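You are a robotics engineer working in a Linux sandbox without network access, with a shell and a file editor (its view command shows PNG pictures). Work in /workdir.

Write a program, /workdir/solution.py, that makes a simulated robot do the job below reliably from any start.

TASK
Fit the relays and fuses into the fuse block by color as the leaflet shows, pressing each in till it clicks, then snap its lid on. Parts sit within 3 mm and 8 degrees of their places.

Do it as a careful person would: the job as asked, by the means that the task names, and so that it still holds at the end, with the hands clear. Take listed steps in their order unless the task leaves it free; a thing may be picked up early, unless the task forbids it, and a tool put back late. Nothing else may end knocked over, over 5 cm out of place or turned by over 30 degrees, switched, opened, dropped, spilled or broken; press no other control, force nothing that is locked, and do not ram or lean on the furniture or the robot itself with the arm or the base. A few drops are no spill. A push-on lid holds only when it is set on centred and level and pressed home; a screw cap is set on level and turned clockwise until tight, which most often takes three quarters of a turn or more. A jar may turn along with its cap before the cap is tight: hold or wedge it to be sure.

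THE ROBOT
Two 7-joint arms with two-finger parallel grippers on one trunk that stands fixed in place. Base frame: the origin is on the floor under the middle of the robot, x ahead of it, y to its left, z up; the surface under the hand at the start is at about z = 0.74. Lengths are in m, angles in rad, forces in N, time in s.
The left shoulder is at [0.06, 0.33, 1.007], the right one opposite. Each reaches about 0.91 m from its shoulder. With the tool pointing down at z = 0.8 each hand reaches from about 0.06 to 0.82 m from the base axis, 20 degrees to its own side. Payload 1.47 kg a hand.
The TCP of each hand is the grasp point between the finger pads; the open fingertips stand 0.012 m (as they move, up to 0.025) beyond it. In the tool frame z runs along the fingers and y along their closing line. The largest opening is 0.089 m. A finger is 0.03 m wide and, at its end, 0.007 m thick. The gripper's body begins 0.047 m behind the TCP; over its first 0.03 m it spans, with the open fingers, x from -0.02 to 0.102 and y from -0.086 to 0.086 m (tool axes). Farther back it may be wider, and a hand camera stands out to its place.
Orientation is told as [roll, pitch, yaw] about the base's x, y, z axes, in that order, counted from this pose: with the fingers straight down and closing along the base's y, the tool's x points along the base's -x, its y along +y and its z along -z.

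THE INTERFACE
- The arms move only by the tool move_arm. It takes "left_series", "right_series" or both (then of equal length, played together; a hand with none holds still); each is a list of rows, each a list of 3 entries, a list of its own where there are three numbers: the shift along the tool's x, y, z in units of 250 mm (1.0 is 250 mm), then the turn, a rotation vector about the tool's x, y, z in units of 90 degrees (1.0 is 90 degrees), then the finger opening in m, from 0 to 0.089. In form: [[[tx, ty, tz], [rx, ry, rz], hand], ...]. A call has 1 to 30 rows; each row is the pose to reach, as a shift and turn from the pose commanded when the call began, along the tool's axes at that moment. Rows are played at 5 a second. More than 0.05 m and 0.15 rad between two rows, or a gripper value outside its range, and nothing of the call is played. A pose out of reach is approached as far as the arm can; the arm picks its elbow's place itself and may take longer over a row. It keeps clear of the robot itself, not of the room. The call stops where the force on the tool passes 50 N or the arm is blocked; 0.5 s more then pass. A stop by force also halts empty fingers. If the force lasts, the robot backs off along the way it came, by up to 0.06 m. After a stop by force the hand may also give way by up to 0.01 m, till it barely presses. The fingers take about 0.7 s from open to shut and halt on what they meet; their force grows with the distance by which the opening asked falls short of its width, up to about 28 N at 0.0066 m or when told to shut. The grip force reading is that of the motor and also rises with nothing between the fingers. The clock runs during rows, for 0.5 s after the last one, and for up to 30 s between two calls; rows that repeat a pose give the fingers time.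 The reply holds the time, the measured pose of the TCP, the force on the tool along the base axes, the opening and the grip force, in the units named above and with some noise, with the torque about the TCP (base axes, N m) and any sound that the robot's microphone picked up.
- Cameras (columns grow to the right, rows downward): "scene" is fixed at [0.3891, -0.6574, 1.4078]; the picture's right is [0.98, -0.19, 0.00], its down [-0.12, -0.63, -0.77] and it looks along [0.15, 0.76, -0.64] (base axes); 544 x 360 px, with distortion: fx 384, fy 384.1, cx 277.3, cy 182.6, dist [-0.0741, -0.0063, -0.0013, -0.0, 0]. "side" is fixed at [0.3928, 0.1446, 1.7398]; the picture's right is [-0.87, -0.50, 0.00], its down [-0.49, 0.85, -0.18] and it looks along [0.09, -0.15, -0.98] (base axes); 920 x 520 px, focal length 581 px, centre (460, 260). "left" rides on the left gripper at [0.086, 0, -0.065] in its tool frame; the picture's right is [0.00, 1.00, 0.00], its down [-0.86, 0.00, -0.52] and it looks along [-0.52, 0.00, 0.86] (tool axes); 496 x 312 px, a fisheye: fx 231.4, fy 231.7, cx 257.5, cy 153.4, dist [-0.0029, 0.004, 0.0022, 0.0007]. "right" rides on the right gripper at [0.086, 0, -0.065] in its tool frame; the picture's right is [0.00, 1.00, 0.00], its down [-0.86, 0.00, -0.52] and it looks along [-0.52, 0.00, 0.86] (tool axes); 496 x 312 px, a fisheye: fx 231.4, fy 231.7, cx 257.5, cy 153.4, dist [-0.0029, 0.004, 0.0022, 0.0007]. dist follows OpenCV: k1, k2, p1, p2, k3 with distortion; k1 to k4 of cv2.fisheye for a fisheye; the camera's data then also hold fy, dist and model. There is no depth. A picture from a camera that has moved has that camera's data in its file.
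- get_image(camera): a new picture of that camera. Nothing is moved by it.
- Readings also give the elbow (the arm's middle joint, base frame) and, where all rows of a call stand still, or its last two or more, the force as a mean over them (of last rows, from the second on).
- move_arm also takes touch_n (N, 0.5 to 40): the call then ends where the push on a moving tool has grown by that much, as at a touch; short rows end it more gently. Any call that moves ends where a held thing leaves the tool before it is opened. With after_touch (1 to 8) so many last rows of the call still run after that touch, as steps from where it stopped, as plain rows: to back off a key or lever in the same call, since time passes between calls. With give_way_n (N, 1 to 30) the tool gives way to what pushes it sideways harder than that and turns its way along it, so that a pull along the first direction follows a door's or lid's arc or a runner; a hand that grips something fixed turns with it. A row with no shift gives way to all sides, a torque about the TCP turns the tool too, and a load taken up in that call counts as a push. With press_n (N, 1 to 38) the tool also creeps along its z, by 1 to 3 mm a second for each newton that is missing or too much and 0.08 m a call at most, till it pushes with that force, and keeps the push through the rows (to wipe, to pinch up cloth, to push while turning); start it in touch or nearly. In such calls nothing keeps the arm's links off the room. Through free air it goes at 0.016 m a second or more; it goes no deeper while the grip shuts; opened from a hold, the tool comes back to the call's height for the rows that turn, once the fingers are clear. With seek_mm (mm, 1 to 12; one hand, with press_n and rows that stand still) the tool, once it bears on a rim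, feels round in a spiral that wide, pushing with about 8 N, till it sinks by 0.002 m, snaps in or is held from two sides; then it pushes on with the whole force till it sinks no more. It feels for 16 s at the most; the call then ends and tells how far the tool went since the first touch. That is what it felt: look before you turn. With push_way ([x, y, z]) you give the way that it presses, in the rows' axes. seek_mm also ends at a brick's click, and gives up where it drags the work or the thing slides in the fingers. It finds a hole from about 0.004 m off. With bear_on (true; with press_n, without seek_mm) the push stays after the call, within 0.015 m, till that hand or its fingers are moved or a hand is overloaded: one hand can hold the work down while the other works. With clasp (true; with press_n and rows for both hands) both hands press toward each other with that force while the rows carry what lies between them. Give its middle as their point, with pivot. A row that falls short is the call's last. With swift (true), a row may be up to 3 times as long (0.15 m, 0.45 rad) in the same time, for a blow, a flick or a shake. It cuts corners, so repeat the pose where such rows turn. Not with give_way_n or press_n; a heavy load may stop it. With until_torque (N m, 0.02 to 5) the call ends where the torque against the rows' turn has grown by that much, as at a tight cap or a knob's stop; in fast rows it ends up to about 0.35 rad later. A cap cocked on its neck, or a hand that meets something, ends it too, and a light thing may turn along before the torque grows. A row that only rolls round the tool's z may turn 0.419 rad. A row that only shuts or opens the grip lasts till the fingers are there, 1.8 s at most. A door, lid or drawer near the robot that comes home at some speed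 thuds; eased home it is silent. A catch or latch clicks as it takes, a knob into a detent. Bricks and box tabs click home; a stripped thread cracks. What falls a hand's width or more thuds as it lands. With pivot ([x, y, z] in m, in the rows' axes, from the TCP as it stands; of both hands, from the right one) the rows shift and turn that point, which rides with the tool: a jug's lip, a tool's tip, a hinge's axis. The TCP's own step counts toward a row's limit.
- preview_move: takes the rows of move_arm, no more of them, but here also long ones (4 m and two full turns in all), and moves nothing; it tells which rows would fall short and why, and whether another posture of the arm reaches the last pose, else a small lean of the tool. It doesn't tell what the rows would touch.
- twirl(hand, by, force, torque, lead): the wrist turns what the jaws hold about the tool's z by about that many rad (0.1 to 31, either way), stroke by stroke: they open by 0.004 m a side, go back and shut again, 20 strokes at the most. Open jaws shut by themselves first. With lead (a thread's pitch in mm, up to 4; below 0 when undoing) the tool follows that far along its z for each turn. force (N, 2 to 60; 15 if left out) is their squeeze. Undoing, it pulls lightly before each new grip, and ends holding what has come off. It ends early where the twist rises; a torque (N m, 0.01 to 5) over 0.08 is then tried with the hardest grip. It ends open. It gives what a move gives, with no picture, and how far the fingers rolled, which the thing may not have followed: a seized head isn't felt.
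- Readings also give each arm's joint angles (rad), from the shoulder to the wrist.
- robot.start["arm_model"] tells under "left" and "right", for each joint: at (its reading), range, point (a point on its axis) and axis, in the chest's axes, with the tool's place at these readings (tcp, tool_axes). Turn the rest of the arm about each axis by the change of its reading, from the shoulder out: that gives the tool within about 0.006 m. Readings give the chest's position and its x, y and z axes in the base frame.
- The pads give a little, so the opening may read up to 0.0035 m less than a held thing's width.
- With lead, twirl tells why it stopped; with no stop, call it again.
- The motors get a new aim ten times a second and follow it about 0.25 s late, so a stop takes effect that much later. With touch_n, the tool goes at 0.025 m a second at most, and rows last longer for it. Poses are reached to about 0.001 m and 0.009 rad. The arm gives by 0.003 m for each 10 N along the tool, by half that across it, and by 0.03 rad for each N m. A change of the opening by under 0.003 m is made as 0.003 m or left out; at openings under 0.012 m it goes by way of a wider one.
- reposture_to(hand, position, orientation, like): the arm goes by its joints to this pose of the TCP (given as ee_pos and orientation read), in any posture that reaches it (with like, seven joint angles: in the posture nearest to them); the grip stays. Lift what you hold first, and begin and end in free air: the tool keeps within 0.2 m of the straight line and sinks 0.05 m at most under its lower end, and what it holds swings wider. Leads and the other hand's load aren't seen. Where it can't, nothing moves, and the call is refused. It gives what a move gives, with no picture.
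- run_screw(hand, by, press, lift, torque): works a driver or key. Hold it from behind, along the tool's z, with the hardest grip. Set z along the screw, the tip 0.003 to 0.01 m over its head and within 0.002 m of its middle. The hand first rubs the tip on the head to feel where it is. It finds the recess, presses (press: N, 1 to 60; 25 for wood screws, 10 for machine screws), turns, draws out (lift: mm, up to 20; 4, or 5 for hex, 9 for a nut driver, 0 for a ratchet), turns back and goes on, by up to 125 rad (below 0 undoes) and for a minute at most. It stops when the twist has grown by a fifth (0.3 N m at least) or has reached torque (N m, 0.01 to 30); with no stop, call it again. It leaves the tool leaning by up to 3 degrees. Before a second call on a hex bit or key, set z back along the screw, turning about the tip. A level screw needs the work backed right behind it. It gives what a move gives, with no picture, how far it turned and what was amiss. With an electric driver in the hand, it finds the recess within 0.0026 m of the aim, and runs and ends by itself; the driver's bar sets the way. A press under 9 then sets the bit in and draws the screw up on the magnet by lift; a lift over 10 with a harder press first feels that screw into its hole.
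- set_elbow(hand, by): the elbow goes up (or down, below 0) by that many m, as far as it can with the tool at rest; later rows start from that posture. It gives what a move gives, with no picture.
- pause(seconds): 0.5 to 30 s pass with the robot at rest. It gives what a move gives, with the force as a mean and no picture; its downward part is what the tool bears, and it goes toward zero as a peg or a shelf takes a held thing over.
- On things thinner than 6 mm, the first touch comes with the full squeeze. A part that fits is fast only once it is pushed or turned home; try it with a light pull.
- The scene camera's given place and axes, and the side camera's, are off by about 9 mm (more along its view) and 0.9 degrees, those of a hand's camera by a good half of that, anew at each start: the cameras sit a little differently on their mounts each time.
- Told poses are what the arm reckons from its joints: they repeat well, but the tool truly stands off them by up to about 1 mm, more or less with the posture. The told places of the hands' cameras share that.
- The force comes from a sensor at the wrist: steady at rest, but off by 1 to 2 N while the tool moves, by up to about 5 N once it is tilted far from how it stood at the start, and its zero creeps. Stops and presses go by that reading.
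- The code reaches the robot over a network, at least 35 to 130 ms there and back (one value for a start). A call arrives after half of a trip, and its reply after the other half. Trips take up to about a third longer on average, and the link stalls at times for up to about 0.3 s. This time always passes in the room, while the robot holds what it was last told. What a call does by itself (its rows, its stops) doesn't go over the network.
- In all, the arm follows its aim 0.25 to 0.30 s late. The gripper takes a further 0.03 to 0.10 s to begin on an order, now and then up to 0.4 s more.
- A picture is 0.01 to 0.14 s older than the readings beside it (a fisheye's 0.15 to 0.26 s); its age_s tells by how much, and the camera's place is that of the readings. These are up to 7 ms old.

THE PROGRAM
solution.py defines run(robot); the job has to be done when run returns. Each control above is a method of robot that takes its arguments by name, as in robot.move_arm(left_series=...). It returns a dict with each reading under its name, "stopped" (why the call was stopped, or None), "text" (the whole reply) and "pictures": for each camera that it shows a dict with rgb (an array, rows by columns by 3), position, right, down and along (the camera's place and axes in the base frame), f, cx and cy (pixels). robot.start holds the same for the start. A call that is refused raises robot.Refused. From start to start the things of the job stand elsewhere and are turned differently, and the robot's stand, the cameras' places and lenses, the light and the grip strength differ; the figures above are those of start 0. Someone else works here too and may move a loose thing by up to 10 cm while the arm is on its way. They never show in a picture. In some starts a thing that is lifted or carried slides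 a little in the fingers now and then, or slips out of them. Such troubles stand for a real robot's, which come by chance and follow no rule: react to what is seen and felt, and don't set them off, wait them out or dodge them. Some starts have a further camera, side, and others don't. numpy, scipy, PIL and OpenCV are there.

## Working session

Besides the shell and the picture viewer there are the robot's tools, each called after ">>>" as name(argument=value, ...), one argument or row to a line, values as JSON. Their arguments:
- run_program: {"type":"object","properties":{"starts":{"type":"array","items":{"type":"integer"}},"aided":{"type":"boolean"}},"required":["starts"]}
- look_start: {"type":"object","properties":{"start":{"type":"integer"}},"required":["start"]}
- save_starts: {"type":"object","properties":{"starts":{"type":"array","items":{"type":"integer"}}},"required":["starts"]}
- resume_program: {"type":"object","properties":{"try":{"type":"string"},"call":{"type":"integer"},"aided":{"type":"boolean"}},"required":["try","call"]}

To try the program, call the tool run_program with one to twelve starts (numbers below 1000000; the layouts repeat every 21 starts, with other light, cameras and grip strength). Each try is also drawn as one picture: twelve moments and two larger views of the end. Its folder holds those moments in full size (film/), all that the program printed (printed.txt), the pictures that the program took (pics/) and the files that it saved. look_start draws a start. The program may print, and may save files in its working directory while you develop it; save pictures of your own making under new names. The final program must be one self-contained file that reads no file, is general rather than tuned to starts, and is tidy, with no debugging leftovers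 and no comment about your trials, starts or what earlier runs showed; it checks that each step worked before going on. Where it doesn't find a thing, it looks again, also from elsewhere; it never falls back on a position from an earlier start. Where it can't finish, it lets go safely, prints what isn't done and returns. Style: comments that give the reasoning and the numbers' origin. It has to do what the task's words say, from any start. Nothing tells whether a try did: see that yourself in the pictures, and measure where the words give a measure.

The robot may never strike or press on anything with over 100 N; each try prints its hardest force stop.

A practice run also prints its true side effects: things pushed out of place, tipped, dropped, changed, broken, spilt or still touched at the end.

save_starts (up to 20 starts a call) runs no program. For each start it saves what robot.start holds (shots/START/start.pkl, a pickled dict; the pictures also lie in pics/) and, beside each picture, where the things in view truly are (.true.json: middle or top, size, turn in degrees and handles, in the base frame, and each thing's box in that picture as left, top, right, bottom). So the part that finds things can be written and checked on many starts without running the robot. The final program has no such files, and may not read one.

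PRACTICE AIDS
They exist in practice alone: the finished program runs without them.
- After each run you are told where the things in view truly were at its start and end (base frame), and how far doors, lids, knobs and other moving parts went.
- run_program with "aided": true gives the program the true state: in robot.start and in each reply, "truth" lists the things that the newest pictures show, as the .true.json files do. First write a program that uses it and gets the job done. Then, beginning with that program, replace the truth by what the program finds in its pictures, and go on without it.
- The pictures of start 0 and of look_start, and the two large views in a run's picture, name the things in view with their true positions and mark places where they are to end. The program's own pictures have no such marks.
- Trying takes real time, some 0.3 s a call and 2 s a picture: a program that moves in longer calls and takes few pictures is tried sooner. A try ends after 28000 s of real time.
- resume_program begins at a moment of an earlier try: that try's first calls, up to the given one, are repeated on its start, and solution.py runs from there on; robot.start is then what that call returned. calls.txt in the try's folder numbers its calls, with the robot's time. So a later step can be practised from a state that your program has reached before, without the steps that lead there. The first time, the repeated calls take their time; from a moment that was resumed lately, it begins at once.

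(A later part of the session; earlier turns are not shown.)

```bash
cd /workdir && cat src/h_scene.py src/i_grasps.py
```

```text
# ---------------------------------------------------------------- looking around

TABLE_Z = 0.74      # from the task; the block's measured height replaces it
HEADROOM = 0.058    # the lid with its handle, and a seated relay, are 55 mm tall


class Scene:
    """The robot at its table, and the moves that serve to look at it."""

    def __init__(self, robot):
        self.robot, self.arms = robot, Arms(robot)
        self.eyes = {h: Eye(robot.start["pictures"][h], self.arms.tool(h)) for h in HANDS}
        self.block, self.table, self.blocks = None, None, {}

    @property
    def height(self):
        return TABLE_Z if self.block is None else self.block[2, 3] - BLOCK_HEIGHT

    def obstacles(self):
        """Hands travel above all that lies on the table, so it doesn't matter if some of it is moved."""
        slab = placed(pose(self.height * EZ), [box((0, 1500), (-1000, 1000), (-50, HEADROOM / MM))])
        if self.table is not None and self.table.cards():
            return slab + self.table.cards()
        if self.block is None:
            return slab
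        # Till the leaflet is found, the hands keep off all that is more than 0.24 m behind the block.
        behind = self.block @ pose([0.24, 0, -BLOCK_HEIGHT], LEAFLET_LEAN)
        return slab + placed(behind, [box((0, 100), (-800, 400), (0, 300))])

    def picture(self, hand):
        """Fisheye pictures are up to 0.26 s old, so the hand first stands still for a moment."""
        self.arms.rest(hand, 1)
        taken = self.robot.get_image(camera=hand)["pictures"][hand]
        return View(self.eyes[hand], taken, self.arms.gap(hand))

    def go(self, hand, T):
        self.arms.go(hand, T, self.obstacles())

    def park(self, hand):
        self.arms.park(hand, self.obstacles())

    def aimed(self, hand, target, R, distance, ahead, aside=0.0):
        """The tool's pose with axes R that has the target so far from the camera, at the angles
        ahead (towards the fingers) and aside from the tool's axis."""
        ray = unit(np.array([-np.tan(ahead), np.tan(aside), 1.0]))
        return pose(target - R @ (self.eyes[hand].mount[:3, 3] + distance * ray), R)

    def outwards(self, hand, point):
        """The rotation axis that swings the fingers away from the shoulder, which adds reach."""
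        return unit(np.cross(point - SHOULDER[hand], EZ))

    def tour(self, hand, stops):
        """A picture at each stop (target, yaw, lean, distance, ahead), leaning out where needed."""
        views = []
        for target, yaw, lean, distance, ahead in stops:
            for extra in np.arange(0, 0.7, 0.1):
                R = pointing(SIDE[hand] * yaw, lean + extra * self.outwards(hand, target))
                T = self.aimed(hand, target, R, distance, ahead)
                if in_reach(hand, T) and self.arms.route(hand, T, grown(self.obstacles(), 0.01)) is not None:
                    self.go(hand, T)
                    views.append(self.picture(hand))
                    break
        return views

    def find_block(self):
        """Searches the first pictures, then views from elsewhere, till 8 of 12 sockets agree."""
        def pictures():
            for hand in HANDS:
                yield View(self.eyes[hand], self.robot.start["pictures"][hand], self.arms.gap(hand))
            for hand in HANDS:
                self.park(OTHER[hand])
                for x, y in ((0.55, 0.0), (0.55, 0.25), (0.4, 0.1), (0.7, 0.1), (0.55, 0.45)):
                    target = np.array([x, y * SIDE[hand], TABLE_Z])
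                    yield from self.tour(hand, [(target, 0.3, np.zeros(3), 0.38, 0.4)])

        for view in pictures():
            block, count, misfit = fit_block([view], search_block(view, TABLE_Z + BLOCK_HEIGHT)[1], (6, 2))
            if count >= 8 and misfit < 1:
                self.block = block
                return
        raise Trouble("the fuse block is nowhere to be seen")

    def calibrate(self, hand):
        """The told mount is off by up to a centimetre. Views of the block from all round tell
        its error across the tool, leaning ones its error along it. Each arm keeps the block's place
        as it finds it, which takes up the millimetre by which the arm itself is off."""
        def spot(y):
            return apply(self.block, y * EY[None])[0]

        level, lean = np.zeros(3), 0.35
        stops = [(spot(0.05), 0.3, level, 0.19, 0.3), (spot(-0.04), 0.3, lean * EY, 0.19, 0.45),
                 (spot(0.02), 1.6, level, 0.19, 0.3), (spot(0), 2.4, -lean * SIDE[hand] * EX, 0.2, 0.4),
                 (spot(-0.06), 3.1, level, 0.18, 0.3), (spot(0.06), 3.1, level, 0.18, 0.3),
                 (spot(0), 3.1, -lean * EY, 0.19, 0.45), (spot(-0.02), 4.6, level, 0.19, 0.3)]
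        views = self.tour(hand, stops)
        # 13 mm is just under half the pitch of the fuses, so that no socket passes for the next one.
        block, count, misfit = fit_block(views, self.block, (13, 13, 13, 6, 3, 2), calibrate=True)
        debug("calibrate", hand, len(views), count, "%.2f" % misfit, (block[:3, 3] * 1e3).round(1))
        if count < 50 or misfit > 0.8:
            raise Trouble(f"the {hand} camera could not be calibrated")
        self.block = self.blocks[hand] = block
        return views

    def overlook(self, hand):
        """The hand's half of the table from outside and from inside, so that neither glare nor a
        tall thing hides a part in all pictures."""
        stops = [(np.array([self.block[0, 3] + x, self.block[1, 3] + y * SIDE[hand], self.height]),
                  yaw, np.zeros(3), 0.27, 0.35)
                 for x, y, yaw in ((0.16, 0.22, 4.6), (-0.12, 0.22, 4.6), (-0.17, 0.02, 3.1),
                                   (-0.12, 0.22, 1.6), (0.16, 0.22, 1.6), (0.09, 0.03, 1.6))]
        return self.tour(hand, stops)

    def survey(self):
        self.find_block()
        views = []
        for hand in HANDS:
            self.park(OTHER[hand])
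            views += self.calibrate(hand) + self.overlook(hand)
        self.block = moved(self.block, (self.blocks["left"] - self.blocks["right"])[:3, 3] / 2)
        self.table = Table(self.block)
        self.table.map(views)

    def vantage(self, hand, target, earlier):
        """Goes to a near viewpoint on the target that differs from the earlier views."""
        now, options = self.arms.posture(hand), []
        for yaw, lean, distance, ahead, aside in itertools.product(
                np.arange(0, 2 * np.pi, np.pi / 8), (0, 0.2, 0.4), (0.155, 0.2), (0.25, 0.5), (-0.4, 0, 0.4)):
            R = pointing(yaw, lean * self.outwards(hand, target))
            options.append(self.aimed(hand, target, R, distance, ahead, aside))
        options = np.array(options)
        options = options[in_reach(hand, options)]
        sight = (options @ self.eyes[hand].mount)[:, :3, 3] - target
        q = posture(hand, options)
        cost = (0.25 * np.abs(q[:, 6] - now[6]) + np.linalg.norm(q[:, 3:6], axis=1)
                + 10 * np.linalg.norm(sight, axis=1) + 2 * (1 - unit(sight)[:, 2]))
        for view in earlier:
            angle = np.arccos(np.clip(unit(sight) @ unit(view.pose[:3, 3] - target), -1, 1))
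            cost += 4 * np.maximum(0.65 - angle, 0)
        blockers = [b for b, _ in self.table.supports()[1:]]
        for offset in 0.015 * np.array([EX, -EX, EY, -EY]):
            cost += 0.7 * (first_hit(target + offset, sight - offset, blockers)[0] < 1)
        for k in np.argsort(cost)[:80]:
            if self.arms.route(hand, options[k], grown(self.obstacles(), 0.008)) is not None:
                self.go(hand, options[k])
                return [self.picture(hand)]
        return []

    def nearer(self, point):
        """The hand that is nearer to a point, with the other one put out of its way."""
        hand = min(HANDS, key=lambda h: np.linalg.norm(SHOULDER[h] - point))
        self.park(OTHER[hand])
        return hand

    def study(self, point):
        """Two near views of a point, from different sides."""
        hand, views = self.nearer(point), []
        for _ in range(2):
            views += self.vantage(hand, point, views)
        return views

    def search(self, done, point=None):
        """Looks for what has gone astray: round the point, over the whole table, and at last from
        near by at whatever bears some likeness to a missing part."""
        table = self.table
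        if point is not None:
            target = np.r_[point[:2], self.height]
            stops = [(target, yaw, np.zeros(3), 0.24, 0.35) for yaw in (1.6, 3.1, 4.6)]
            table.update(self.tour(self.nearer(point), stops))
            if done():
                return
        views = []
        for hand in HANDS:
            self.park(OTHER[hand])
            views += self.overlook(hand)
        table.update(views)
        for hunch in [part for part in table.hunches if part.kind in table.missing()][:8]:
            if not done() and hunch.kind in table.missing():
                table.refit(hunch.kind, hunch.centre, self.study(hunch.centre))


# ---------------------------------------------------------------- choosing a grasp

def clearance(poses, boxes, obstacles):
    """The least gap between boxes that ride with each pose and the obstacles, up to 30 mm."""
    room = np.full(len(poses), 0.03)
    for b in placed(poses, boxes) if len(poses) else ():
        points = corners(b).reshape(-1, 3)
        swept = (pose((points.min(0) + points.max(0)) / 2), np.ptp(points, axis=0) / 2)
        near = [o for o, gap in zip(obstacles, gaps([swept], obstacles)[0]) if gap < 0.03]
        if near:
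            room = np.minimum(room, gaps([b], near).min((1, 2)))
    return room


def lowest(poses, boxes):
    return np.min([corners(b)[..., 2].min(-1) for b in placed(poses, boxes)], 0)


def under_pads(holds, points, width, margin=0.0):
    seen = apply(inv(holds), points)
    return (np.abs(seen[..., 0]) < 15 * MM - margin) & (seen[..., 2] < fingertip(width) - margin)


class Grasps:
    """The grasps that close along one axis of a thing, from above and at one tilt about that axis.

    holds: tool poses in the thing's frame, for all offsets along the fingers' width and all depths;
    area: what the pads cover of its body, in square mm; room: the least gap on the way in, to the
    thing itself or to an obstacle, with the jaws open by play on either side.
    """

    def __init__(self, thing, axis, tilt, camera, floor, obstacles):
        (B, half), body = thing.shape.hull if axis == 2 else thing.shape.body, thing.shape.body
        self.axis, self.tilt, self.width = axis, tilt, 2 * half[axis]
        up = thing.pose[2, :3] * (np.arange(3) != axis)
        y = camera * np.eye(3)[axis]
        z = turn(tilt * y) @ (-np.sign(up) * (np.arange(3) == np.abs(up).argmax()))
        R = np.stack([np.cross(y, z), y, z], 1)
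        start = -(np.abs(z) @ half) - fingertip(self.width)
        holds = pose(B[:3, 3], R) @ pose([(u, 0, start + depth) for u in np.arange(-24, 24.1, 1.5) * MM
                                          for depth in np.r_[5:10, 11:26:2] * MM])
        spots = np.stack(np.meshgrid(*[np.linspace(-0.97, 0.97, 30)] * 2), -1).reshape(-1, 2)
        face = np.insert(spots, axis, 0, axis=1) * body[1] + body[0][:3, 3]
        area = under_pads(holds, face, self.width).mean(1) * 4 * body[1].prod() / body[1][axis] / MM ** 2
        if axis == 2:       # end to end, one pad bears on the blades alone
            area *= under_pads(holds, np.array([T[:3, 3] for T, _ in thing.shape.blades]), self.width, 2 * MM).mean(1)
        sound = (area > 35) & (lowest(thing.pose @ holds, finger_boxes(self.width)) > floor + 1.5 * MM)
        self.holds, self.area = holds[sound], area[sound]
        self.room, self.play = np.full(sound.sum(), -1.0), np.zeros(sound.sum())
        for play in np.array([7, 5, 3.5, 2.5, 1.5]) * MM:
            room = np.minimum(clearance(thing.pose @ self.holds, hand_boxes(self.width + 2 * play), obstacles), play)
            self.room, self.play = np.maximum(room, self.room), np.where(room > self.room, play, self.play)

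    @classmethod
    def all(cls, thing, floor, obstacles, axes=(0, 1, 2)):
        return [cls(thing, axis, tilt, camera, floor, obstacles)
                for axis in axes if abs(thing.pose[2, axis]) < 0.5
                for tilt in np.radians([0, 15, -15, 30, -30, 45, -45]) for camera in (1, -1)]

    def worth(self):
        """Room counts most, up to the 4 mm that cover the errors of eye and arm."""
        return (np.minimum(self.room / MM, 4) + 0.1 * self.room / MM + np.sqrt(self.area) / 10
                - 1.5 * abs(self.tilt) - 0.7 * (self.axis == 2) - 100 * (self.room < 0.5 * MM))

    def best(self, thing, hand, use, worth):
        k = worth.argmax()
        return Plan(thing, self.holds[k], hand, use, worth[k], self.room[k], min(OPEN, self.width + 2 * self.play[k]))

    def leaves_head(self, shape):
        """For a hand-over: square on, camera over the blades, and 13.5 mm of the head left free."""
        covered = self.holds[:, 2, 3] + 15 * MM
        return (self.holds[:, 2, 0] < -0.99) & (covered < shape.size[2] - 13.5 * MM) & (self.area > 45)

    def on_head(self, shape):
        """For pushing home: along the part, well centred, and with the tips clear of the collar."""
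        tips = apply(self.holds, np.array([[x, 0, fingertip(self.width)] for x in (-15 * MM, 0, 15 * MM)]))
        return ((self.holds[:, 2, 2] < -0.95) & (np.abs(tips[:, 1, :2]).max(1) < 2 * MM)
                & (tips[..., 2].min(1) > 9.5 * MM) & (tips[:, 1, 2] < shape.size[2] - 8 * MM))


class Plan:
    """One hold by one hand, and what it is for: to 'fit', 'pass' on, 'move' or 'drag' the thing."""

    def __init__(self, thing, hold, hand, use, worth, room, opening=0.0, shift=None):
        self.thing, self.hold, self.hand, self.use, self.worth = thing, hold, hand, use, worth
        self.room, self.opening, self.shift = room, opening, shift

    @property
    def tool(self):
        return self.thing.pose @ self.hold


def best_of(plans):
    """Whatever rules a plan out takes 100 off its worth."""
    return max((plan for plan in plans if plan and plan.worth > -50), key=lambda plan: plan.worth, default=None)


def backed(T, height):
    """The tool drawn back along its axis till the fingertips are clear of all that stands at this height."""
    rise = height + HEADROOM + 0.01 - lowest(T, finger_boxes(0.03))
    return T @ pose(np.multiply.outer(rise / T[..., 2, 2], EZ))


def reaches(hand, T, height):
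    return in_reach(hand, T, 0.008) & in_reach(hand, backed(T, height), 0.008)


def shunned(hand, poses, failures):
    """What failed before is put back behind other ways of taking the thing."""
    return sum(2.0 * ((np.linalg.norm(poses[:, :3, 3] - T[:3, 3], axis=1) < 0.012)
                      & (np.abs(poses[:, :3, :3] - T[:3, :3]).max((1, 2)) < 0.2))
               for tried, T in failures if tried == hand)


def plan_part(table, part, home, failures):
    """The best grasp of a part that is to go to the pose home, or, with none, just out of the way."""
    plans, shape, standing = [], part.shape, abs(part.pose[2, 2]) > 0.7
    for grasps in Grasps.all(part, table.height, table.obstacles(part)):
        tools = part.pose @ grasps.holds
        for hand in HANDS if len(tools) else ():
            worth = (grasps.worth() - 100 * ~reaches(hand, tools, table.height) - shunned(hand, tools, failures)
                     - 2 * stretch(hand, tools))
            # A standing part that can't go straight in is laid down, which takes a tilted grasp.
            uses = {"move": worth + 3 * abs(grasps.tilt) * standing - 1.5 * standing}
            if home is not None and standing:
                fits = [reaches(hand, home @ pose(R=yawed(a)) @ grasps.holds, table.height) for a in (0, np.pi)]
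                uses["fit"] = worth + 3 - 100 * ~(grasps.on_head(shape) & (fits[0] | fits[1]))
            elif home is not None and reaches(OTHER[hand], home @ pose(0.04 * EZ, DOWN), table.height):
                uses["pass"] = worth + 2.7 - 100 * ~grasps.leaves_head(shape)
            plans += [grasps.best(part, hand, use, value) for use, value in uses.items()]
    return best_of(plans)


def plan_drag(table, part, failures):
    """For a part that the fingers can't get round: they press on its top, shut, and slide it clear."""
    obstacles, (B, half) = table.obstacles(part), part.boxes[0]
    shifts = np.array([length * yawed(angle)[:, 0] for length in (0.02, 0.035, 0.05)
                       for angle in np.radians(np.arange(0, 360, 15))])
    steps = np.linspace(0, 1, 8)[:, None, None] * shifts
    room = gaps(placed(pose(steps), part.boxes), obstacles).min(2)
    # On its way the part may come no nearer to anything that it all but touches.
    free = (room >= np.minimum(room[0], 2 * MM) - 0.3 * MM).all((0, 2))
    free &= gaps(placed(pose(1.5 * shifts), part.boxes[:1]), [table.board])[:, 0, 0] < 8 * MM
    gain = np.minimum(room[-1].min(1), 0.016) - room[0].min() - 0.1 * np.linalg.norm(shifts, axis=1)
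    k = np.abs(B[2, :3]).argmax()
    top = B[:3, 3] + np.sign(B[2, k]) * half[k] * B[:3, k]
    plans = []
    for n, hand in itertools.product([n for n in np.argsort(-gain) if free[n] and gain[n] > 0][:8], HANDS):
        out = unit(np.cross(top - SHOULDER[hand], EZ))
        for lean in (0, 0.2, 0.35):
            tools = pose(top, [pointing(yaw, lean * out) for yaw in np.radians(np.arange(0, 360, 15))])
            tools = tools @ pose(-fingertip(0) * EZ)
            path = np.array([moved(tools, step) for step in steps[::2, n]] + [moved(tools, shifts[n])])
            clear = clearance(path.reshape(-1, 4, 4), hand_boxes(0), obstacles).reshape(len(path), -1).min(0)
            worth = (np.minimum(clear / MM, 4) / 4 + gain[n] / 0.01 - 2 * lean - 1 - 100 * (clear < 1 * MM)
                     - 100 * ~reaches(hand, path, table.height).all(0) - shunned(hand, tools, failures)
                     - 0.1 * np.abs(posture(hand, tools)[:, 6] - np.pi))
            plans.append(Plan(part, inv(part.pose) @ tools[worth.argmax()], hand, "drag", worth.max(),
                              room=clear[worth.argmax()], shift=shifts[n]))
    return best_of(plans)


def lid_home(block, lid):
    """The lid's pose on the block, the way round that it lies."""
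    return block @ pose(-LID_OVERLAP * EZ, yawed(np.pi * (block[:3, 0] @ lid[:3, 0] < 0)))


def plan_lid(table, failures):
    """The best grasp over the middle of the lid's handle, by a hand that also reaches the block with it."""
    lid, plans = Part("lid", table.lid), []
    for grasps in Grasps.all(lid, corners(lid.boxes[0])[:, 2].max() + 1 * MM, table.obstacles("lid") + lid.boxes[:1]):
        tools, homes = lid.pose @ grasps.holds, lid_home(table.block, lid.pose) @ grasps.holds
        off_centre = np.linalg.norm((grasps.holds @ pose(0.018 * EZ))[:, :2, 3], axis=1)
        for hand in HANDS if len(tools) else ():
            reached = np.all([in_reach(hand, moved(T, rise * EZ), 0.008) for T in (tools, homes)
                              for rise in (0, 0.08)], 0) & reaches(hand, tools, table.height)
            worth = (grasps.worth() - 100 * ~reached - shunned(hand, tools, failures) - 200 * off_centre
                     - 2 * stretch(hand, tools) - 0.1 * np.abs(posture(hand, tools)[:, 6] - np.pi))
            plans.append(grasps.best(lid, hand, "fit", worth))
    return best_of(plans)
```

```bash
cd /workdir && cat src/j_handling.py
```

```text
# ---------------------------------------------------------------- handling a part

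TOUCH = 4.0     # N: above the 1 to 2 N by which the sensor is off while the tool moves


class Handler(Scene):
    """Takes parts up, passes them from hand to hand and puts them down."""

    def __init__(self, robot):
        super().__init__(robot)
        self.held = {hand: None for hand in HANDS}      # a Part with its pose in the tool's frame
        self.failures = []      # (hand, tool pose) of the holds that came to nothing
        self.astray = None      # the point about which something has to be looked for

    def lost(self, why, point):
        self.astray = point
        return Trouble(why)

    def hold(self, hand, part):
        self.held[hand], self.arms.load[hand] = part, [] if part is None else part.boxes

    def width(self, hand):
        part = self.held[hand]
        return 2 * np.abs(part.pose[1, :3]) @ part.shape.hull[1]

    def gripping(self, hand):
        """The pads give, so the opening reads up to 3.5 mm less than the width of what they hold."""
        return -4 * MM < self.arms.gap(hand) - self.width(hand) < 2.5 * MM

    def check_grip(self, hand):
        if self.arms.gap(hand) < 3 * MM:
            self.hold(hand, None)
            raise self.lost(f"it slipped out of the {hand} hand", self.arms.tool(hand)[:3, 3])
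        if not self.gripping(hand):
            raise Trouble(f"it sits askew in the {hand} hand")

    @contextlib.contextmanager
    def watching(self, hand):
        """A move ends where the held thing leaves the fingers; they then need a moment to shut."""
        try:
            yield
        finally:
            if self.arms.reading["stopped"]:
                self.arms.rest(hand, 3)
            self.check_grip(hand)

    def carry(self, hand, T):
        with self.watching(hand):
            self.go(hand, T)

    def feel_to(self, hand, T):
        """Goes straight to T but stops at a touch. Returns how far short of it that was."""
        if not self.arms.straight(hand, T, touch_n=TOUCH):
            self.arms.settle(hand, T)
        return apart(self.arms.tool(hand), T)[0]

    def rise(self, hand):
        """Straight up till hand and load are above all else."""
        T = self.arms.tool(hand)
        gain = self.height + HEADROOM + 0.01 - lowest(T, self.arms.boxes(hand))
        if gain > 2 * MM:
            self.arms.straight(hand, moved(T, gain * EZ))

    def let_go(self, hand, play):
        """Opens a little and draws the fingers back along their length."""
        self.arms.jaws(hand, max(self.arms.gap(hand), self.width(hand)) + 2 * play)
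        self.hold(hand, None)
        self.arms.straight(hand, backed(self.arms.tool(hand), self.height))

    def hover(self, plan):
        self.park(OTHER[plan.hand])
        self.arms.opening[plan.hand] = plan.opening
        self.go(plan.hand, backed(plan.tool, self.height))
        return self.picture(plan.hand)

    def approach(self, plan):
        """Goes over a part for a last look at it and its neighbours: someone may have moved them."""
        part, table, views = plan.thing, self.table, [self.hover(plan)]
        near = [other for other in table.parts if other is not part and table.shown(views, other.centre)
                and np.linalg.norm(other.centre - part.centre) < 0.05]
        for other in [part] + near:
            if not table.confirm(other, views):
                table.parts.remove(other)
                raise self.lost(f"the {other.kind} one is not where it was", other.centre)
        table.parts.remove(part)

    def line_up(self, plan):
        """Brings the hand exactly onto the line of its way in. The plan counts as failed till it has worked."""
        self.failures.append((plan.hand, plan.tool))
        self.astray = plan.thing.centre
        self.arms.settle(plan.hand, backed(plan.tool, self.height))

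    def take(self, plan):
        hand, arms = plan.hand, self.arms
        self.line_up(plan)
        short = self.feel_to(hand, plan.tool)
        debug("   take", hand, plan.use, "short %.1f" % (short * 1e3), arms.force(hand))
        if short > 2.5 * MM:
            arms.straight(hand, backed(plan.tool, self.height))
            raise Trouble("the fingers met something on their way down")
        if short > 0.6 * MM:
            arms.nudge(hand, -1 * MM * plan.tool[:3, 2])
        self.hold(hand, squared(plan.thing.at(inv(arms.tool(hand)) @ plan.thing.pose)))
        arms.jaws(hand, 0)
        debug("   gap %.1f of %.1f" % (arms.gap(hand) * 1e3, self.width(hand) * 1e3), arms.force(hand))
        if not self.gripping(hand):
            self.let_go(hand, 3 * MM)
            raise Trouble("the fingers got no proper hold")
        with self.watching(hand):
            self.rise(hand)
        self.failures.pop()
        self.astray = None

    def drag(self, plan):
        hand, arms = plan.hand, self.arms
        self.line_up(plan)
        arms.rest(hand)
        zero = arms.force(hand)
        short = self.feel_to(hand, plan.tool @ pose(4 * MM * EZ))
        debug("   drag", hand, "short %.1f" % (short * 1e3), plan.shift.round(3))
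        if short < 8 * MM:
            shares = np.r_[0, 0, np.linspace(0, 1, 12), 1]
            arms.press(hand, 5.0, moved(arms.tool(hand), shares[:, None] * plan.shift))
            arms.relax(hand, zero)
        arms.straight(hand, backed(arms.tool(hand), self.height))
        self.find_again(plan.thing.kind, plan.thing.centre + plan.shift, hand)

    def find_again(self, kind, point, hand):
        """Sees how a part has come to rest: from where the hand is, else from two sides."""
        if not (self.table.refit(kind, point, [self.picture(hand)]) or self.table.refit(kind, point, self.study(point))):
            raise self.lost("it did not stay where it was put", point)
        self.astray = None

    def measure(self, hand, views):
        """Refits the held part to both cameras' views: it may have slid between the pads."""
        part, tool = self.held[hand], self.arms.tool(hand)
        known = self.table.known()
        for h in HANDS:
            boxes = placed(self.arms.tool(h), hand_boxes(self.arms.gap(h)))
            known += [(b, "dark") for b in boxes[:6]] + [(b, "room") for b in boxes[6:9]]
        sights, spread = [Sight(view, known) for view in views], np.array([2.5 * MM, 0.7 * MM, 2.5 * MM, 0, 0.12, 0])
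        T = tool @ part.pose
        for blur, size in ((2.0, 1.0), (1.0, 0.3)):
            score, T = OUTLINES[part.shape].refine(
                sights, part.kind, T, tool[:3, :3], size * spread, blur,
                lambda steps: 0.008 * ((steps / (spread + 1e-9)) ** 2).sum(1))
        seen = squared(part.at(inv(tool) @ T))
        debug("   measure", hand, "%.2f" % score, np.round((inv(tool) @ T - part.pose)[:3, 3] * 1e3, 1), "%.1f deg" % np.degrees(apart(seen.pose, part.pose)[1]))
        if score > 0.2:
            self.hold(hand, seen)

    def inspect(self, hand):
        """Shows the held part to both cameras."""
        self.park(OTHER[hand])
        self.carry(hand, self.meeting(hand))
        own = self.picture(hand)
        self.go(OTHER[hand], self.meeting(OTHER[hand]) @ pose(-0.07 * EZ))
        self.measure(hand, [own, self.picture(OTHER[hand])])

    def meeting(self, taker):
        """Where the taker holds a part at a hand-over: in front of the block, with both hands leaning
        45 degrees towards each other and 15 degrees back, which keeps the wrists off their stops."""
        R = turn(0.26 * EY) @ pointing(np.pi, -SIDE[taker] * np.pi / 4 * EX)
        return pose([self.block[0, 3] - 0.18, 0.015 * SIDE[taker], self.height + 0.145], R)

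    def head_hold(self, giver):
        """The taker's pose in the part's frame: crosswise to the giver's fingers, and as deep on
        the head as leaves 2.5 mm between the hands; that has to be 7 mm at least."""
        part = self.held[giver]
        y = SIDE[giver] * np.round(part.pose[2, :3]) * (1, 1, 0)
        width = np.abs(y) @ part.shape.size
        giving = placed(inv(part.pose), hand_boxes(self.width(giver) + 4 * MM))
        for depth in np.arange(14, 6.9, -0.5) * MM if abs(y).sum() == 1 else ():
            hold = pose((part.shape.size[2] - depth + fingertip(width)) * EZ, np.stack([np.cross(y, -EZ), y, -EZ], 1))
            if min(clearance(hold[None], hand_boxes(width + play), giving)[0] for play in (0, 14 * MM)) > 2.5 * MM:
                return hold
        raise Trouble("too little of its head is free for the other hand")

    def pass_on(self, giver):
        """Hands the part over, so that the other hand has it by the head."""
        taker, arms = OTHER[giver], self.arms
        hold = self.head_hold(giver)
        self.carry(giver, self.meeting(taker) @ inv(self.held[giver].pose @ hold))
        own = self.picture(giver)
        arms.opening[taker] = np.abs(hold[:3, 1]) @ self.held[giver].shape.size + 14 * MM
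        self.go(taker, self.meeting(taker) @ pose(-0.06 * EZ))
        self.check_grip(giver)
        self.measure(giver, [own, self.picture(taker)])
        part = self.held[giver].at(arms.tool(giver) @ self.held[giver].pose)
        T = part.pose @ self.head_hold(giver)
        arms.straight(taker, T @ pose(-0.03 * EZ))
        short = self.feel_to(taker, T)
        debug("   taker short %.1f" % (short * 1e3), "at %.1f" % (1e3 * (inv(part.pose) @ T)[2, 3]), arms.force(taker))
        if short > 2 * MM:
            self.part_hands(taker)
            raise Trouble("the hands met")
        self.hold(taker, squared(part.at(inv(arms.tool(taker)) @ part.pose)))
        arms.jaws(taker, 0)
        debug("   gap %.1f of %.1f" % (arms.gap(taker) * 1e3, self.width(taker) * 1e3), arms.force(taker), arms.force(giver))
        if not self.gripping(taker):
            self.part_hands(taker)
            raise Trouble("the other hand got no proper hold")
        self.part_hands(giver)
        self.check_grip(taker)
        self.measure(taker, [self.picture(giver), self.picture(taker)])

    def part_hands(self, hand):
        """One hand leaves the part to the other."""
        if self.held[hand] is not None:
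            self.arms.jaws(hand, self.width(hand) + 10 * MM)
            self.hold(hand, None)
        self.arms.straight(hand, self.arms.tool(hand) @ pose(-0.07 * EZ))

    def laid(self, hand):
        """The tool's axes with which the held part lies flat, or so nearly that it falls flat,
        turning the tool about its closing line as little as will do."""
        part = self.held[hand]
        options = []
        for angle in np.radians(np.arange(-60, 61, 1.0)):
            R = pointing(0) @ turn(angle * EY)
            up = np.abs((R @ part.pose[:3, :3])[2])
            body, fingers = lowest(pose(R=R), part.boxes), lowest(pose(R=R), self.arms.boxes(hand)[:11])
            off_flat = np.arccos(min(1, max(up[1], up[0] - 0.02 * (part.shape is not BIG_RELAY))))
            options.append((off_flat + 0.1 * abs(angle) + 100 * max(0, body + 0.5 * MM - fingers), angle))
        return pointing(0) @ turn(min(options)[1] * EY)

    def free_spots(self):
        """Points on bare table that both hands reach with ease, the roomiest first."""
        table = self.table
        taken = ~table.top | footprint(table.obstacles(), table.grid)
        room = cv2.distanceTransform(np.pad(~taken, 1).astype(np.uint8), cv2.DIST_L2, 5)[1:-1, 1:-1] * CELL
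        points, room = table.grid[::5, ::5].reshape(-1, 3), room[::5, ::5].ravel()
        worth = np.minimum(room, 0.075) - 0.1 * np.linalg.norm(points[:, :2] - (0.4, 0), axis=1)
        for hand in HANDS:
            worth -= ~in_reach(hand, pose(points + 0.03 * EZ, DOWN), 0.05) | (points[:, 0] < 0.3)
        return points[np.argsort(-worth)[:8]]

    def put_down(self, hand):
        """Lays the held part on a free spot and finds out how it came to rest."""
        part, R, arms = self.held[hand], self.laid(hand), self.arms
        self.park(OTHER[hand])
        now = arms.posture(hand)
        for spot in self.free_spots():
            tools = pose(spot, yawed(np.radians(np.arange(0, 360, 15))) @ R)
            tools[:, :3, 3] += spot - apply(tools, part.centre[None])[:, 0]
            tools[:, 2, 3] += self.height - lowest(tools, part.boxes)
            q = posture(hand, tools)
            cost = np.abs(q[:, 6] - now[6]) + np.abs(q[:, 6] - np.pi) + 3 * np.linalg.norm(q[:, 3:6] - now[3:6], axis=1)
            good = reaches(hand, tools, self.height) & (stretch(hand, backed(tools, self.height)) > 0.25) & (
                clearance(tools, hand_boxes(self.width(hand) + 14 * MM), self.table.obstacles()) > 0.01)
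            if good.any():
                break
        else:
            raise Trouble("there is no room to put it down")
        T = tools[np.where(good, cost, np.inf).argmin()]
        self.go(hand, moved(T, (HEADROOM + 0.012) * EZ))
        self.set_down(hand, T)
        point = (arms.tool(hand) @ part.pose @ part.shape.body[0])[:3, 3]
        self.let_go(hand, 7 * MM)
        self.find_again(part.kind, point, hand)

    def set_down(self, hand, T):
        """Lowers the load towards the pose T till it stands. If something else is in the way, it is lifted again."""
        arms = self.arms
        arms.rest(hand)
        zero = arms.force(hand)
        arms.straight(hand, moved(T, 0.012 * EZ), touch_n=TOUCH)
        if arms.tool(hand)[2, 3] > T[2, 3] + 0.015 and arms.gap(hand) > 3 * MM:
            self.table.clutter.append((pose(T[:3, 3]), np.array([0.04, 0.04, 0.03])))
            self.rise(hand)
            raise self.lost("something lies where it was to be put down", T[:3, 3])
        arms.straight(hand, moved(T, -5 * MM * EZ), step=2 * MM, touch_n=3.0)
        arms.rest(hand)
        debug("   down %.1f" % (1e3 * (arms.tool(hand)[2, 3] - T[2, 3])), arms.force(hand) - zero)
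        arms.relax(hand, zero)


def squared(part):
    """A held part as the pads force it to be: centred between them, with a face flat on each."""
    R = part.pose[:3, :3]
    normal = R[:, np.abs(R[1]).argmax()]
    normal = normal * np.sign(normal[1])
    middle = part.shape.hull[0]
    centre = (part.pose @ middle)[:3, 3] * (1, 0, 1)
    return part.at(pose(centre, turn(np.cross(normal, EY)) @ R) @ inv(middle))
```

```bash
cd /workdir && cat src/k_job.py dev/hooks.py dev/logwrap.py dev/resume.py dev/build.sh dev/lib.py dev/ed.py
```

```text
# ---------------------------------------------------------------- the job

def rocking(T, tilt, twist):
    """Poses that twist T to and fro about the upright while its lean goes round twice."""
    phase = np.linspace(0, 2 * np.pi, 11)[1:]
    lean = tilt * np.sin(phase / 2)
    turns = np.stack([lean * np.sin(2 * phase), lean * np.cos(2 * phase), twist * np.sin(phase)], 1)
    return pose(T[:3, 3], turn(turns) @ T[:3, :3])


class Job(Handler):
    """Fills the sockets in the leaflet's order and closes the block."""

    def push_home(self, hand, home, entry, tilt, twist):
        """Presses the load down towards the tool pose home till it clicks; returns whether it did.

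        Giving way sideways lets the lead-in centre it. If it stays more than entry over home it stands
        on the rim, and the hand feels round for the hole. A slight tilt or twist makes it catch on the
        collar, so it is rocked as the push grows; 32 N keep the jolt at the end well under 100 N.
        """
        arms = self.arms

        def press(force, poses, **options):
            arms.press(hand, force, poses, **options)
            debug("      press", force, *options, np.round((arms.tool(hand) - home)[:3, 3] * 1e3, 1), arms.force(hand), (arms.reading["stopped"] or "")[24:80])
            return arms.tool(hand)[2, 3] - home[2, 3]

        arms.rest(hand)
        zero, pivot = arms.force(hand), self.held[hand].pose[:3, 3].tolist()
        arms.sounds.clear()
        for force in (9, 15):
            left = press(force, [arms.tool(hand)] * 7, give_way_n=1.5)
        if left > entry and not arms.clicked():
            arms.relax(hand, zero)
            left = press(15, [arms.tool(hand)] * 3, seek_mm=5)
        for force in (19, 23, 27, 30, 32):
            if not arms.clicked() and -7 * MM < left < entry:
                left = press(force, rocking(arms.tool(hand), tilt, twist), pivot=pivot)
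            if not arms.clicked() and -7 * MM < left < entry and force > 20:
                left = press(force, [arms.tool(hand)] * 7, give_way_n=1.5)
        arms.relax(hand, zero)
        return arms.clicked()

    def tamp(self, hand, top):
        """Presses on a point with shut fingers, harder and harder, till something clicks."""
        arms = self.arms
        arms.jaws(hand, 0)
        T = pose(top, arms.tool(hand)[:3, :3]) @ pose(-fingertip(0) * EZ)
        arms.straight(hand, backed(T, self.height))
        zero = arms.force(hand)
        arms.sounds.clear()
        self.feel_to(hand, T)
        for force in (12, 18, 24, 28, 32):
            if not arms.clicked():
                arms.press(hand, force, [arms.tool(hand)] * 7, give_way_n=2.0)
                debug("      tamp", force, np.round((arms.tool(hand) - T)[:3, 3] * 1e3, 1), arms.force(hand))
        arms.relax(hand, zero)
        arms.straight(hand, backed(T, self.height))
        return arms.clicked()

    def aim(self, hand, socket):
        """The tool's pose that has the held part in its seat, the handier way round."""
        tools = self.blocks[hand] @ seat(socket) @ pose(R=yawed(np.array([0, np.pi]))) @ inv(self.held[hand].pose)
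        cost = np.abs(posture(hand, tools)[:, 6] - np.pi) + 10 * ~in_reach(hand, moved(tools, 0.05 * EZ), 0.004)
        return tools[cost.argmin()]

    def insert(self, hand, socket):
        """Seats the part that the hand holds by its head. If the blades don't find their slots,
        it has slid in the fingers: it is looked at again."""
        arms, seated = self.arms, self.blocks[hand] @ seat(socket)
        for attempt in range(3):
            if attempt:
                self.inspect(hand)
            self.park(OTHER[hand])
            home = self.aim(hand, socket)
            self.carry(hand, moved(home, 0.05 * EZ))
            with self.watching(hand):
                free = self.feel_to(hand, moved(home, (BLADE + 4 * MM) * EZ)) < 3 * MM
            clicked = free and self.push_home(hand, home, 7.5 * MM, 0.025, 0.04)
            left = arms.tool(hand)[2, 3] - home[2, 3]
            if clicked or (free and abs(left) < 6 * MM):
                break
            with self.watching(hand):
                self.rise(hand)
        else:
            raise Trouble("it does not go into its socket")
        head = seated[:3, 3] + self.held[hand].shape.size[2] * EZ
        self.let_go(hand, 3.5 * MM)
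        # Let go of, a part that has jammed in the fingers' hold can right itself.
        if not (clicked or self.tamp(hand, head)):
            self.table.add(Part(socket[0], moved(seated, 2 * MM * EZ)))
            raise Trouble("it did not click")
        self.table.seated.append(socket)

    def locate(self, known):
        """Makes sure of a thing's place, and of whatever has gone astray."""
        table, point = self.table, self.astray
        self.astray = None
        if point is not None or not known():
            self.search(lambda: known() and (point is None or table.complete()), point)
        if not known():
            raise Trouble("it is nowhere to be seen")

    def choose(self, kind, home):
        """What to do next for a part of this kind: take it, or first get it or a neighbour clear."""
        table = self.table
        parts = [part for part in table.parts if part.kind == kind]
        plan = best_of(plan_part(table, part, home, self.failures) for part in parts)
        if plan is None or plan.room < 2 * MM or plan.worth < 1:
            plan = best_of([plan] + [plan_drag(table, part, self.failures) for part in parts])
        return plan or best_of(plan_part(table, other, None, self.failures) for other in table.parts
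                               if other.kind != kind and gaps(other.boxes, parts[0].boxes).min() < 0.02)

    def fit(self, socket):
        kind, table = socket[0], self.table
        for _ in range(8):
            self.locate(lambda: any(part.kind == kind for part in table.parts))
            plan = self.choose(kind, self.block @ seat(socket))
            if plan is None:
                raise Trouble("the fingers can't get at it")
            part, hand = plan.thing, plan.hand
            debug(kind, plan.use, hand, "room %.1f worth %.1f" % (plan.room * 1e3, plan.worth), "t", self.arms.reading["t"])
            if not part.studied and (plan.room < 3 * MM or part.score < 0.5 or abs(part.pose[2, :3]).max() < 0.99):
                table.parts.remove(part)
                (table.refit(part.kind, part.centre, self.study(part.centre)) or part).studied = True
                continue
            self.approach(plan)
            if plan.use == "drag":
                self.drag(plan)
                continue
            self.take(plan)
            if plan.use == "fit":
                return self.insert(hand, socket)
            if plan.use == "pass":
                self.pass_on(hand)
                return self.insert(OTHER[hand], socket)
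            self.put_down(hand)
        raise Trouble("it could not be got into a hand by its head")

    def close(self):
        table = self.table
        self.locate(lambda: table.lid is not None)
        plan = plan_lid(table, self.failures)
        if plan is None:
            raise Trouble("the fingers can't get at its handle")
        hand = plan.hand
        debug("lid", hand, "room %.1f worth %.1f" % (plan.room * 1e3, plan.worth), plan.hold.round(3).tolist())
        if not table.confirm_lid([self.hover(plan)]):
            table.lid = None
            raise self.lost("it is not where it was", plan.thing.centre)
        plan.thing.pose = table.lid
        self.take(plan)
        table.lid = None
        home = lid_home(self.blocks[hand], plan.thing.pose) @ inv(self.held[hand].pose)
        self.carry(hand, moved(home, 0.05 * EZ))
        self.picture(hand)
        with self.watching(hand):
            free = self.feel_to(hand, moved(home, (LID_OVERLAP + 4 * MM) * EZ)) < 3 * MM
        if not (free and self.push_home(hand, home, 4.5 * MM, 0.01, 0.015)):
            raise Trouble("it did not snap on")
        self.let_go(hand, 5 * MM)

    def recover(self):
        """Gets both hands clear and empty."""
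        for hand in HANDS:
            if self.held[hand] is not None and self.arms.gap(hand) < 3 * MM:
                self.hold(hand, None)
                self.astray = self.arms.tool(hand)[:3, 3]
            self.rise(hand)
        for hand in HANDS:
            if self.held[hand] is not None and self.held[hand].kind != "lid":
                self.put_down(hand)

    def persist(self, name, step, tries):
        """Tries a step till it works; returns whether it did."""
        for _ in range(tries):
            try:
                self.recover()
                step()
                return True
            except Trouble as trouble:
                print(f"{name}: {trouble}")
                debug("TROUBLE", name, trouble)
        return False


def run(robot):
    job = Job(robot)
    if job.persist("looking round", job.survey, 2):
        finish(job)


def finish(job):
    for socket in SOCKETS:
        if socket not in job.table.seated:
            job.persist(socket[0], lambda: job.fit(socket), 6)
    closed = len(job.table.seated) == len(SOCKETS) and job.persist("lid", job.close, 1)
    debug("RESULT", len(job.table.seated), closed, job.arms.reading["t"])


debug = print
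import pickle as _pickle
def _state(job):
    t = job.table
    P = lambda p: p and (p.kind, p.pose, p.score, p.slotted, p.studied)
    return dict(errors={h: e.error for h, e in job.eyes.items()}, woods={h: e.wood for h, e in job.eyes.items()}, block=job.block, blocks=job.blocks,
                table={k: getattr(t, k) for k in ('lid', 'leaflet', 'strips', 'seated', 'clutter', 'board')}, top=np.packbits(t.top), parts=[P(p) for p in t.parts],
                held={h: P(p) for h, p in job.held.items()}, opening=job.arms.opening, failures=job.failures, astray=job.astray)
def _restore(job, s):
    def P(a):
        if a is None: return None
        p = Part(*a[:4]); p.studied = a[4]; return p
    for h in HANDS: job.eyes[h].error, job.eyes[h].wood = s['errors'][h], s['woods'][h]; job.hold(h, P(s['held'][h]))
    job.block, job.blocks, job.failures, job.astray = s['block'], s['blocks'], s['failures'], s['astray']
    job.arms.opening = dict(s['opening'])
    t = job.table = Table(job.block); t.__dict__.update(s['table']); t.parts = [P(p) for p in s['parts']]
    t.top = np.unpackbits(s['top'])[:t.top.size].reshape(t.top.shape) > 0
def _truth(job, hand, tag):
    part = job.held[hand]
    if part is None or not getattr(job, '_truth', None): return
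    tool = job.arms.tool(hand); T = tool @ part.pose
    c = (T @ (pose(0.0275 * EZ) if part.kind == 'lid' else part.shape.hull[0]))[:3, 3]
    tr = [t for t in job._truth if part.kind in t['name'].split() and np.linalg.norm(t['centre'] - c) < .04]
    if tr: print('      ~truth', tag, 'err(tool)', ((c - tr[0]['centre']) @ tool[:3, :3] * 1e3).round(1), 'tilt %.0f vs %s' % (np.degrees(np.arccos(np.clip(T[2, 2], -1, 1))), tr[0]['tilt']), 'yaw', tr[0]['yaw'])
def _wrap(name, before=None, after=None):
    plain = getattr(Job, name)
    def f(job, *a, **k):
        if before: before(job, *a)
        r = plain(job, *a, **k)
        if after: after(job, *a)
        return r
    setattr(Job, name, f)
def _note(tag):
    return lambda job, *a: job.robot.note(tag, state=_state(job), hand=a[0] if a and isinstance(a[0], str) else None)
def _pic(job, hand):
    job._truth = job.robot.log[-1][2].get('truth')
_wrap('picture', after=_pic)
for _n in ('fit', 'close', 'insert', 'recover'):
    _wrap(_n, before=lambda job, *a, _n=_n: job.table is not None and _note(_n)(job, *a))
def _m0(job, hand, *a): _note('measure')(job, hand); _truth(job, hand, 'before')
_wrap('measure', before=_m0, after=lambda job, hand, *a: _truth(job, hand, 'after '))
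def _p0(job, hand, *a):
    job.picture(hand); _truth(job, hand, 'at socket'); _note('push')(job, hand)
_wrap('push_home', before=_p0)


import pickle as _pickle, time as _time, sys as _sys, io as _io, traceback as _tb
class _Logged:
    """Development only: records every call for replay."""
    def __init__(s, robot):
        s._r, s.start, s.Refused, s.log = robot, robot.start, robot.Refused, []
        s.log.append(('start', {}, s._pack(robot.start)))
    def _pack(s, r):
        r = dict(r)
        if 'pictures' in r:
            r['pictures'] = {c: dict(p, rgb=cv2.imencode('.png', p['rgb'])[1]) for c, p in r['pictures'].items()}
        return r
    def __getattr__(s, name):
        def call(**kw):
            try:
                r = getattr(s._r, name)(**kw)
            except s.Refused as e:
                s.log.append((name, kw, 'refused: %s' % e)); raise
            s.log.append((name, kw, s._pack(r)))
            return r
        return call
    def note(s, tag, **data):
        s.notes.append((len(s.log) - 1, tag, _pickle.dumps(data)))
_plain_run = run
def run(robot):
    r = _Logged(robot); r.notes = []
    out, real = open('debug.txt', 'w'), _sys.stdout
    class Tee:
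        fresh = True
        def write(s, text):
            if s.fresh and text: out.write('%4d ' % (len(r.log) - 1))
            s.fresh = text.endswith('\n'); out.write(text)
        def flush(s): pass
    _sys.stdout = Tee()
    try:
        _plain_run(r)
    except Exception:
        print('CRASH', _tb.format_exc())
    finally:
        _sys.stdout = real; out.close()
        _pickle.dump(r.log, open('log.pkl', 'wb')); _pickle.dump(r.notes, open('notes.pkl', 'wb'))
        lines = [l[:110] for l in open('debug.txt').read().splitlines() if 'TROUBLE' in l or 'CRASH' in l or 'RESULT' in l]
        print('\n'.join(lines[:3] + lines[3:][-2:]))
"""resume.py RUN CALL [body file]: builds a solution that goes on from the state noted at or before CALL"""
import sys,pickle,glob,base64,zlib,os
d=glob.glob('/workdir/runs/'+sys.argv[1])[0]
N=pickle.load(open(d+'/notes.pkl','rb'))
if len(sys.argv)<3:
    print([(i,t) for i,t,_ in N]); sys.exit()
i,tag,blob=[n for n in N if n[0]<=int(sys.argv[2])][-1]; print('state of call',i,tag)
body=open(sys.argv[3]).read() if len(sys.argv)>3 else 'def go_on(job): finish(job)\n'
open('/tmp/resume.py','w').write('''
import base64 as _b, zlib as _z
_BLOB=%r
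%s
def run(robot):
    robot.start = dict(robot.start, pictures={h: robot.get_image(camera=h)["pictures"][h] for h in HANDS})
    job = Job(robot); _restore(job, _pickle.loads(_z.decompress(_b.b64decode(_BLOB)))['state']); go_on(job)
'''%(base64.b64encode(zlib.compress(blob)).decode(),body))
os.system('/workdir/dev/build.sh /tmp/resume.py')
#!/bin/bash
# build.sh [extra files]: the layers, the hooks, the extras, then the recorder
cd /workdir; cat src/[a-z]_*.py dev/hooks.py "$@" dev/logwrap.py > solution.py; python -c "import ast;ast.parse(open('solution.py').read())"; python -m pyflakes solution.py 2>/dev/null | head
import sys,glob,time,pickle,json,os
sys.path.insert(0,'/workdir/dev')
from cam import load,truth
from montage import mont
debug=lambda *a:None
for _f in sorted(glob.glob('/workdir/src/[a-y]_*.py')):
    exec(compile(open(_f).read(),_f,'exec'),globals())
np.set_printoptions(precision=4,suppress=True,linewidth=160)
def toolof(st,h): return pose(st[h+'_ee_pos'],Rotation.from_euler('xyz',st[h+'_orientation']).as_matrix()@DOWN)
def bgr(x): return np.clip(x[...,::-1],0,255).astype(np.uint8).copy()
def getlog(run):
    d=sorted(glob.glob(f'/workdir/runs/{run}*'))[-1] if '/' not in run else run
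    L=pickle.load(open(d+'/log.pkl','rb'))
    for n,k,r in L:
        if isinstance(r,dict):
            for p in r.get('pictures',{}).values(): p['rgb']=cv2.imdecode(p['rgb'],1)
    return L
def tail(L,a,b=None):
    for i,(n,k,r) in list(enumerate(L))[a:b]:
        if n=='move_arm' and isinstance(r,dict):
            h='left' if 'left_series' in k else 'right'
            print(i,h[0],len(k[h+'_series']),{x:y for x,y in k.items() if 'series' not in x} or '',r['t'],r[h+'_ee_pos'],np.round(np.degrees(r[h+'_orientation'])).astype(int),'F',r[h+'_wrist_force'],'g',r[h+'_finger_gap'],'j',np.round(r[h+'_joint angles'],1),r['stopped'] or '',[l[:200] for l in r['text'].splitlines() if not l.startswith(('t:','left_','right_','chest','left joints','right joints'))] or '')
        else: print(i,n,str(k)[:100],r if isinstance(r,str) else '')
def edit(p, *pairs):
    p='/workdir/src/'+p; s=open(p).read()
    for a,b in pairs:
        assert s.count(a)==1,(p,a,s.count(a))
        s=s.replace(a,b)
    open(p,'w').write(s)
def between(p,a,b,new):
    p='/workdir/src/'+p; s=open(p).read(); i=s.index(a); j=s.index(b,i) if b else len(s)
    open(p,'w').write(s[:i]+new+s[j:])
```

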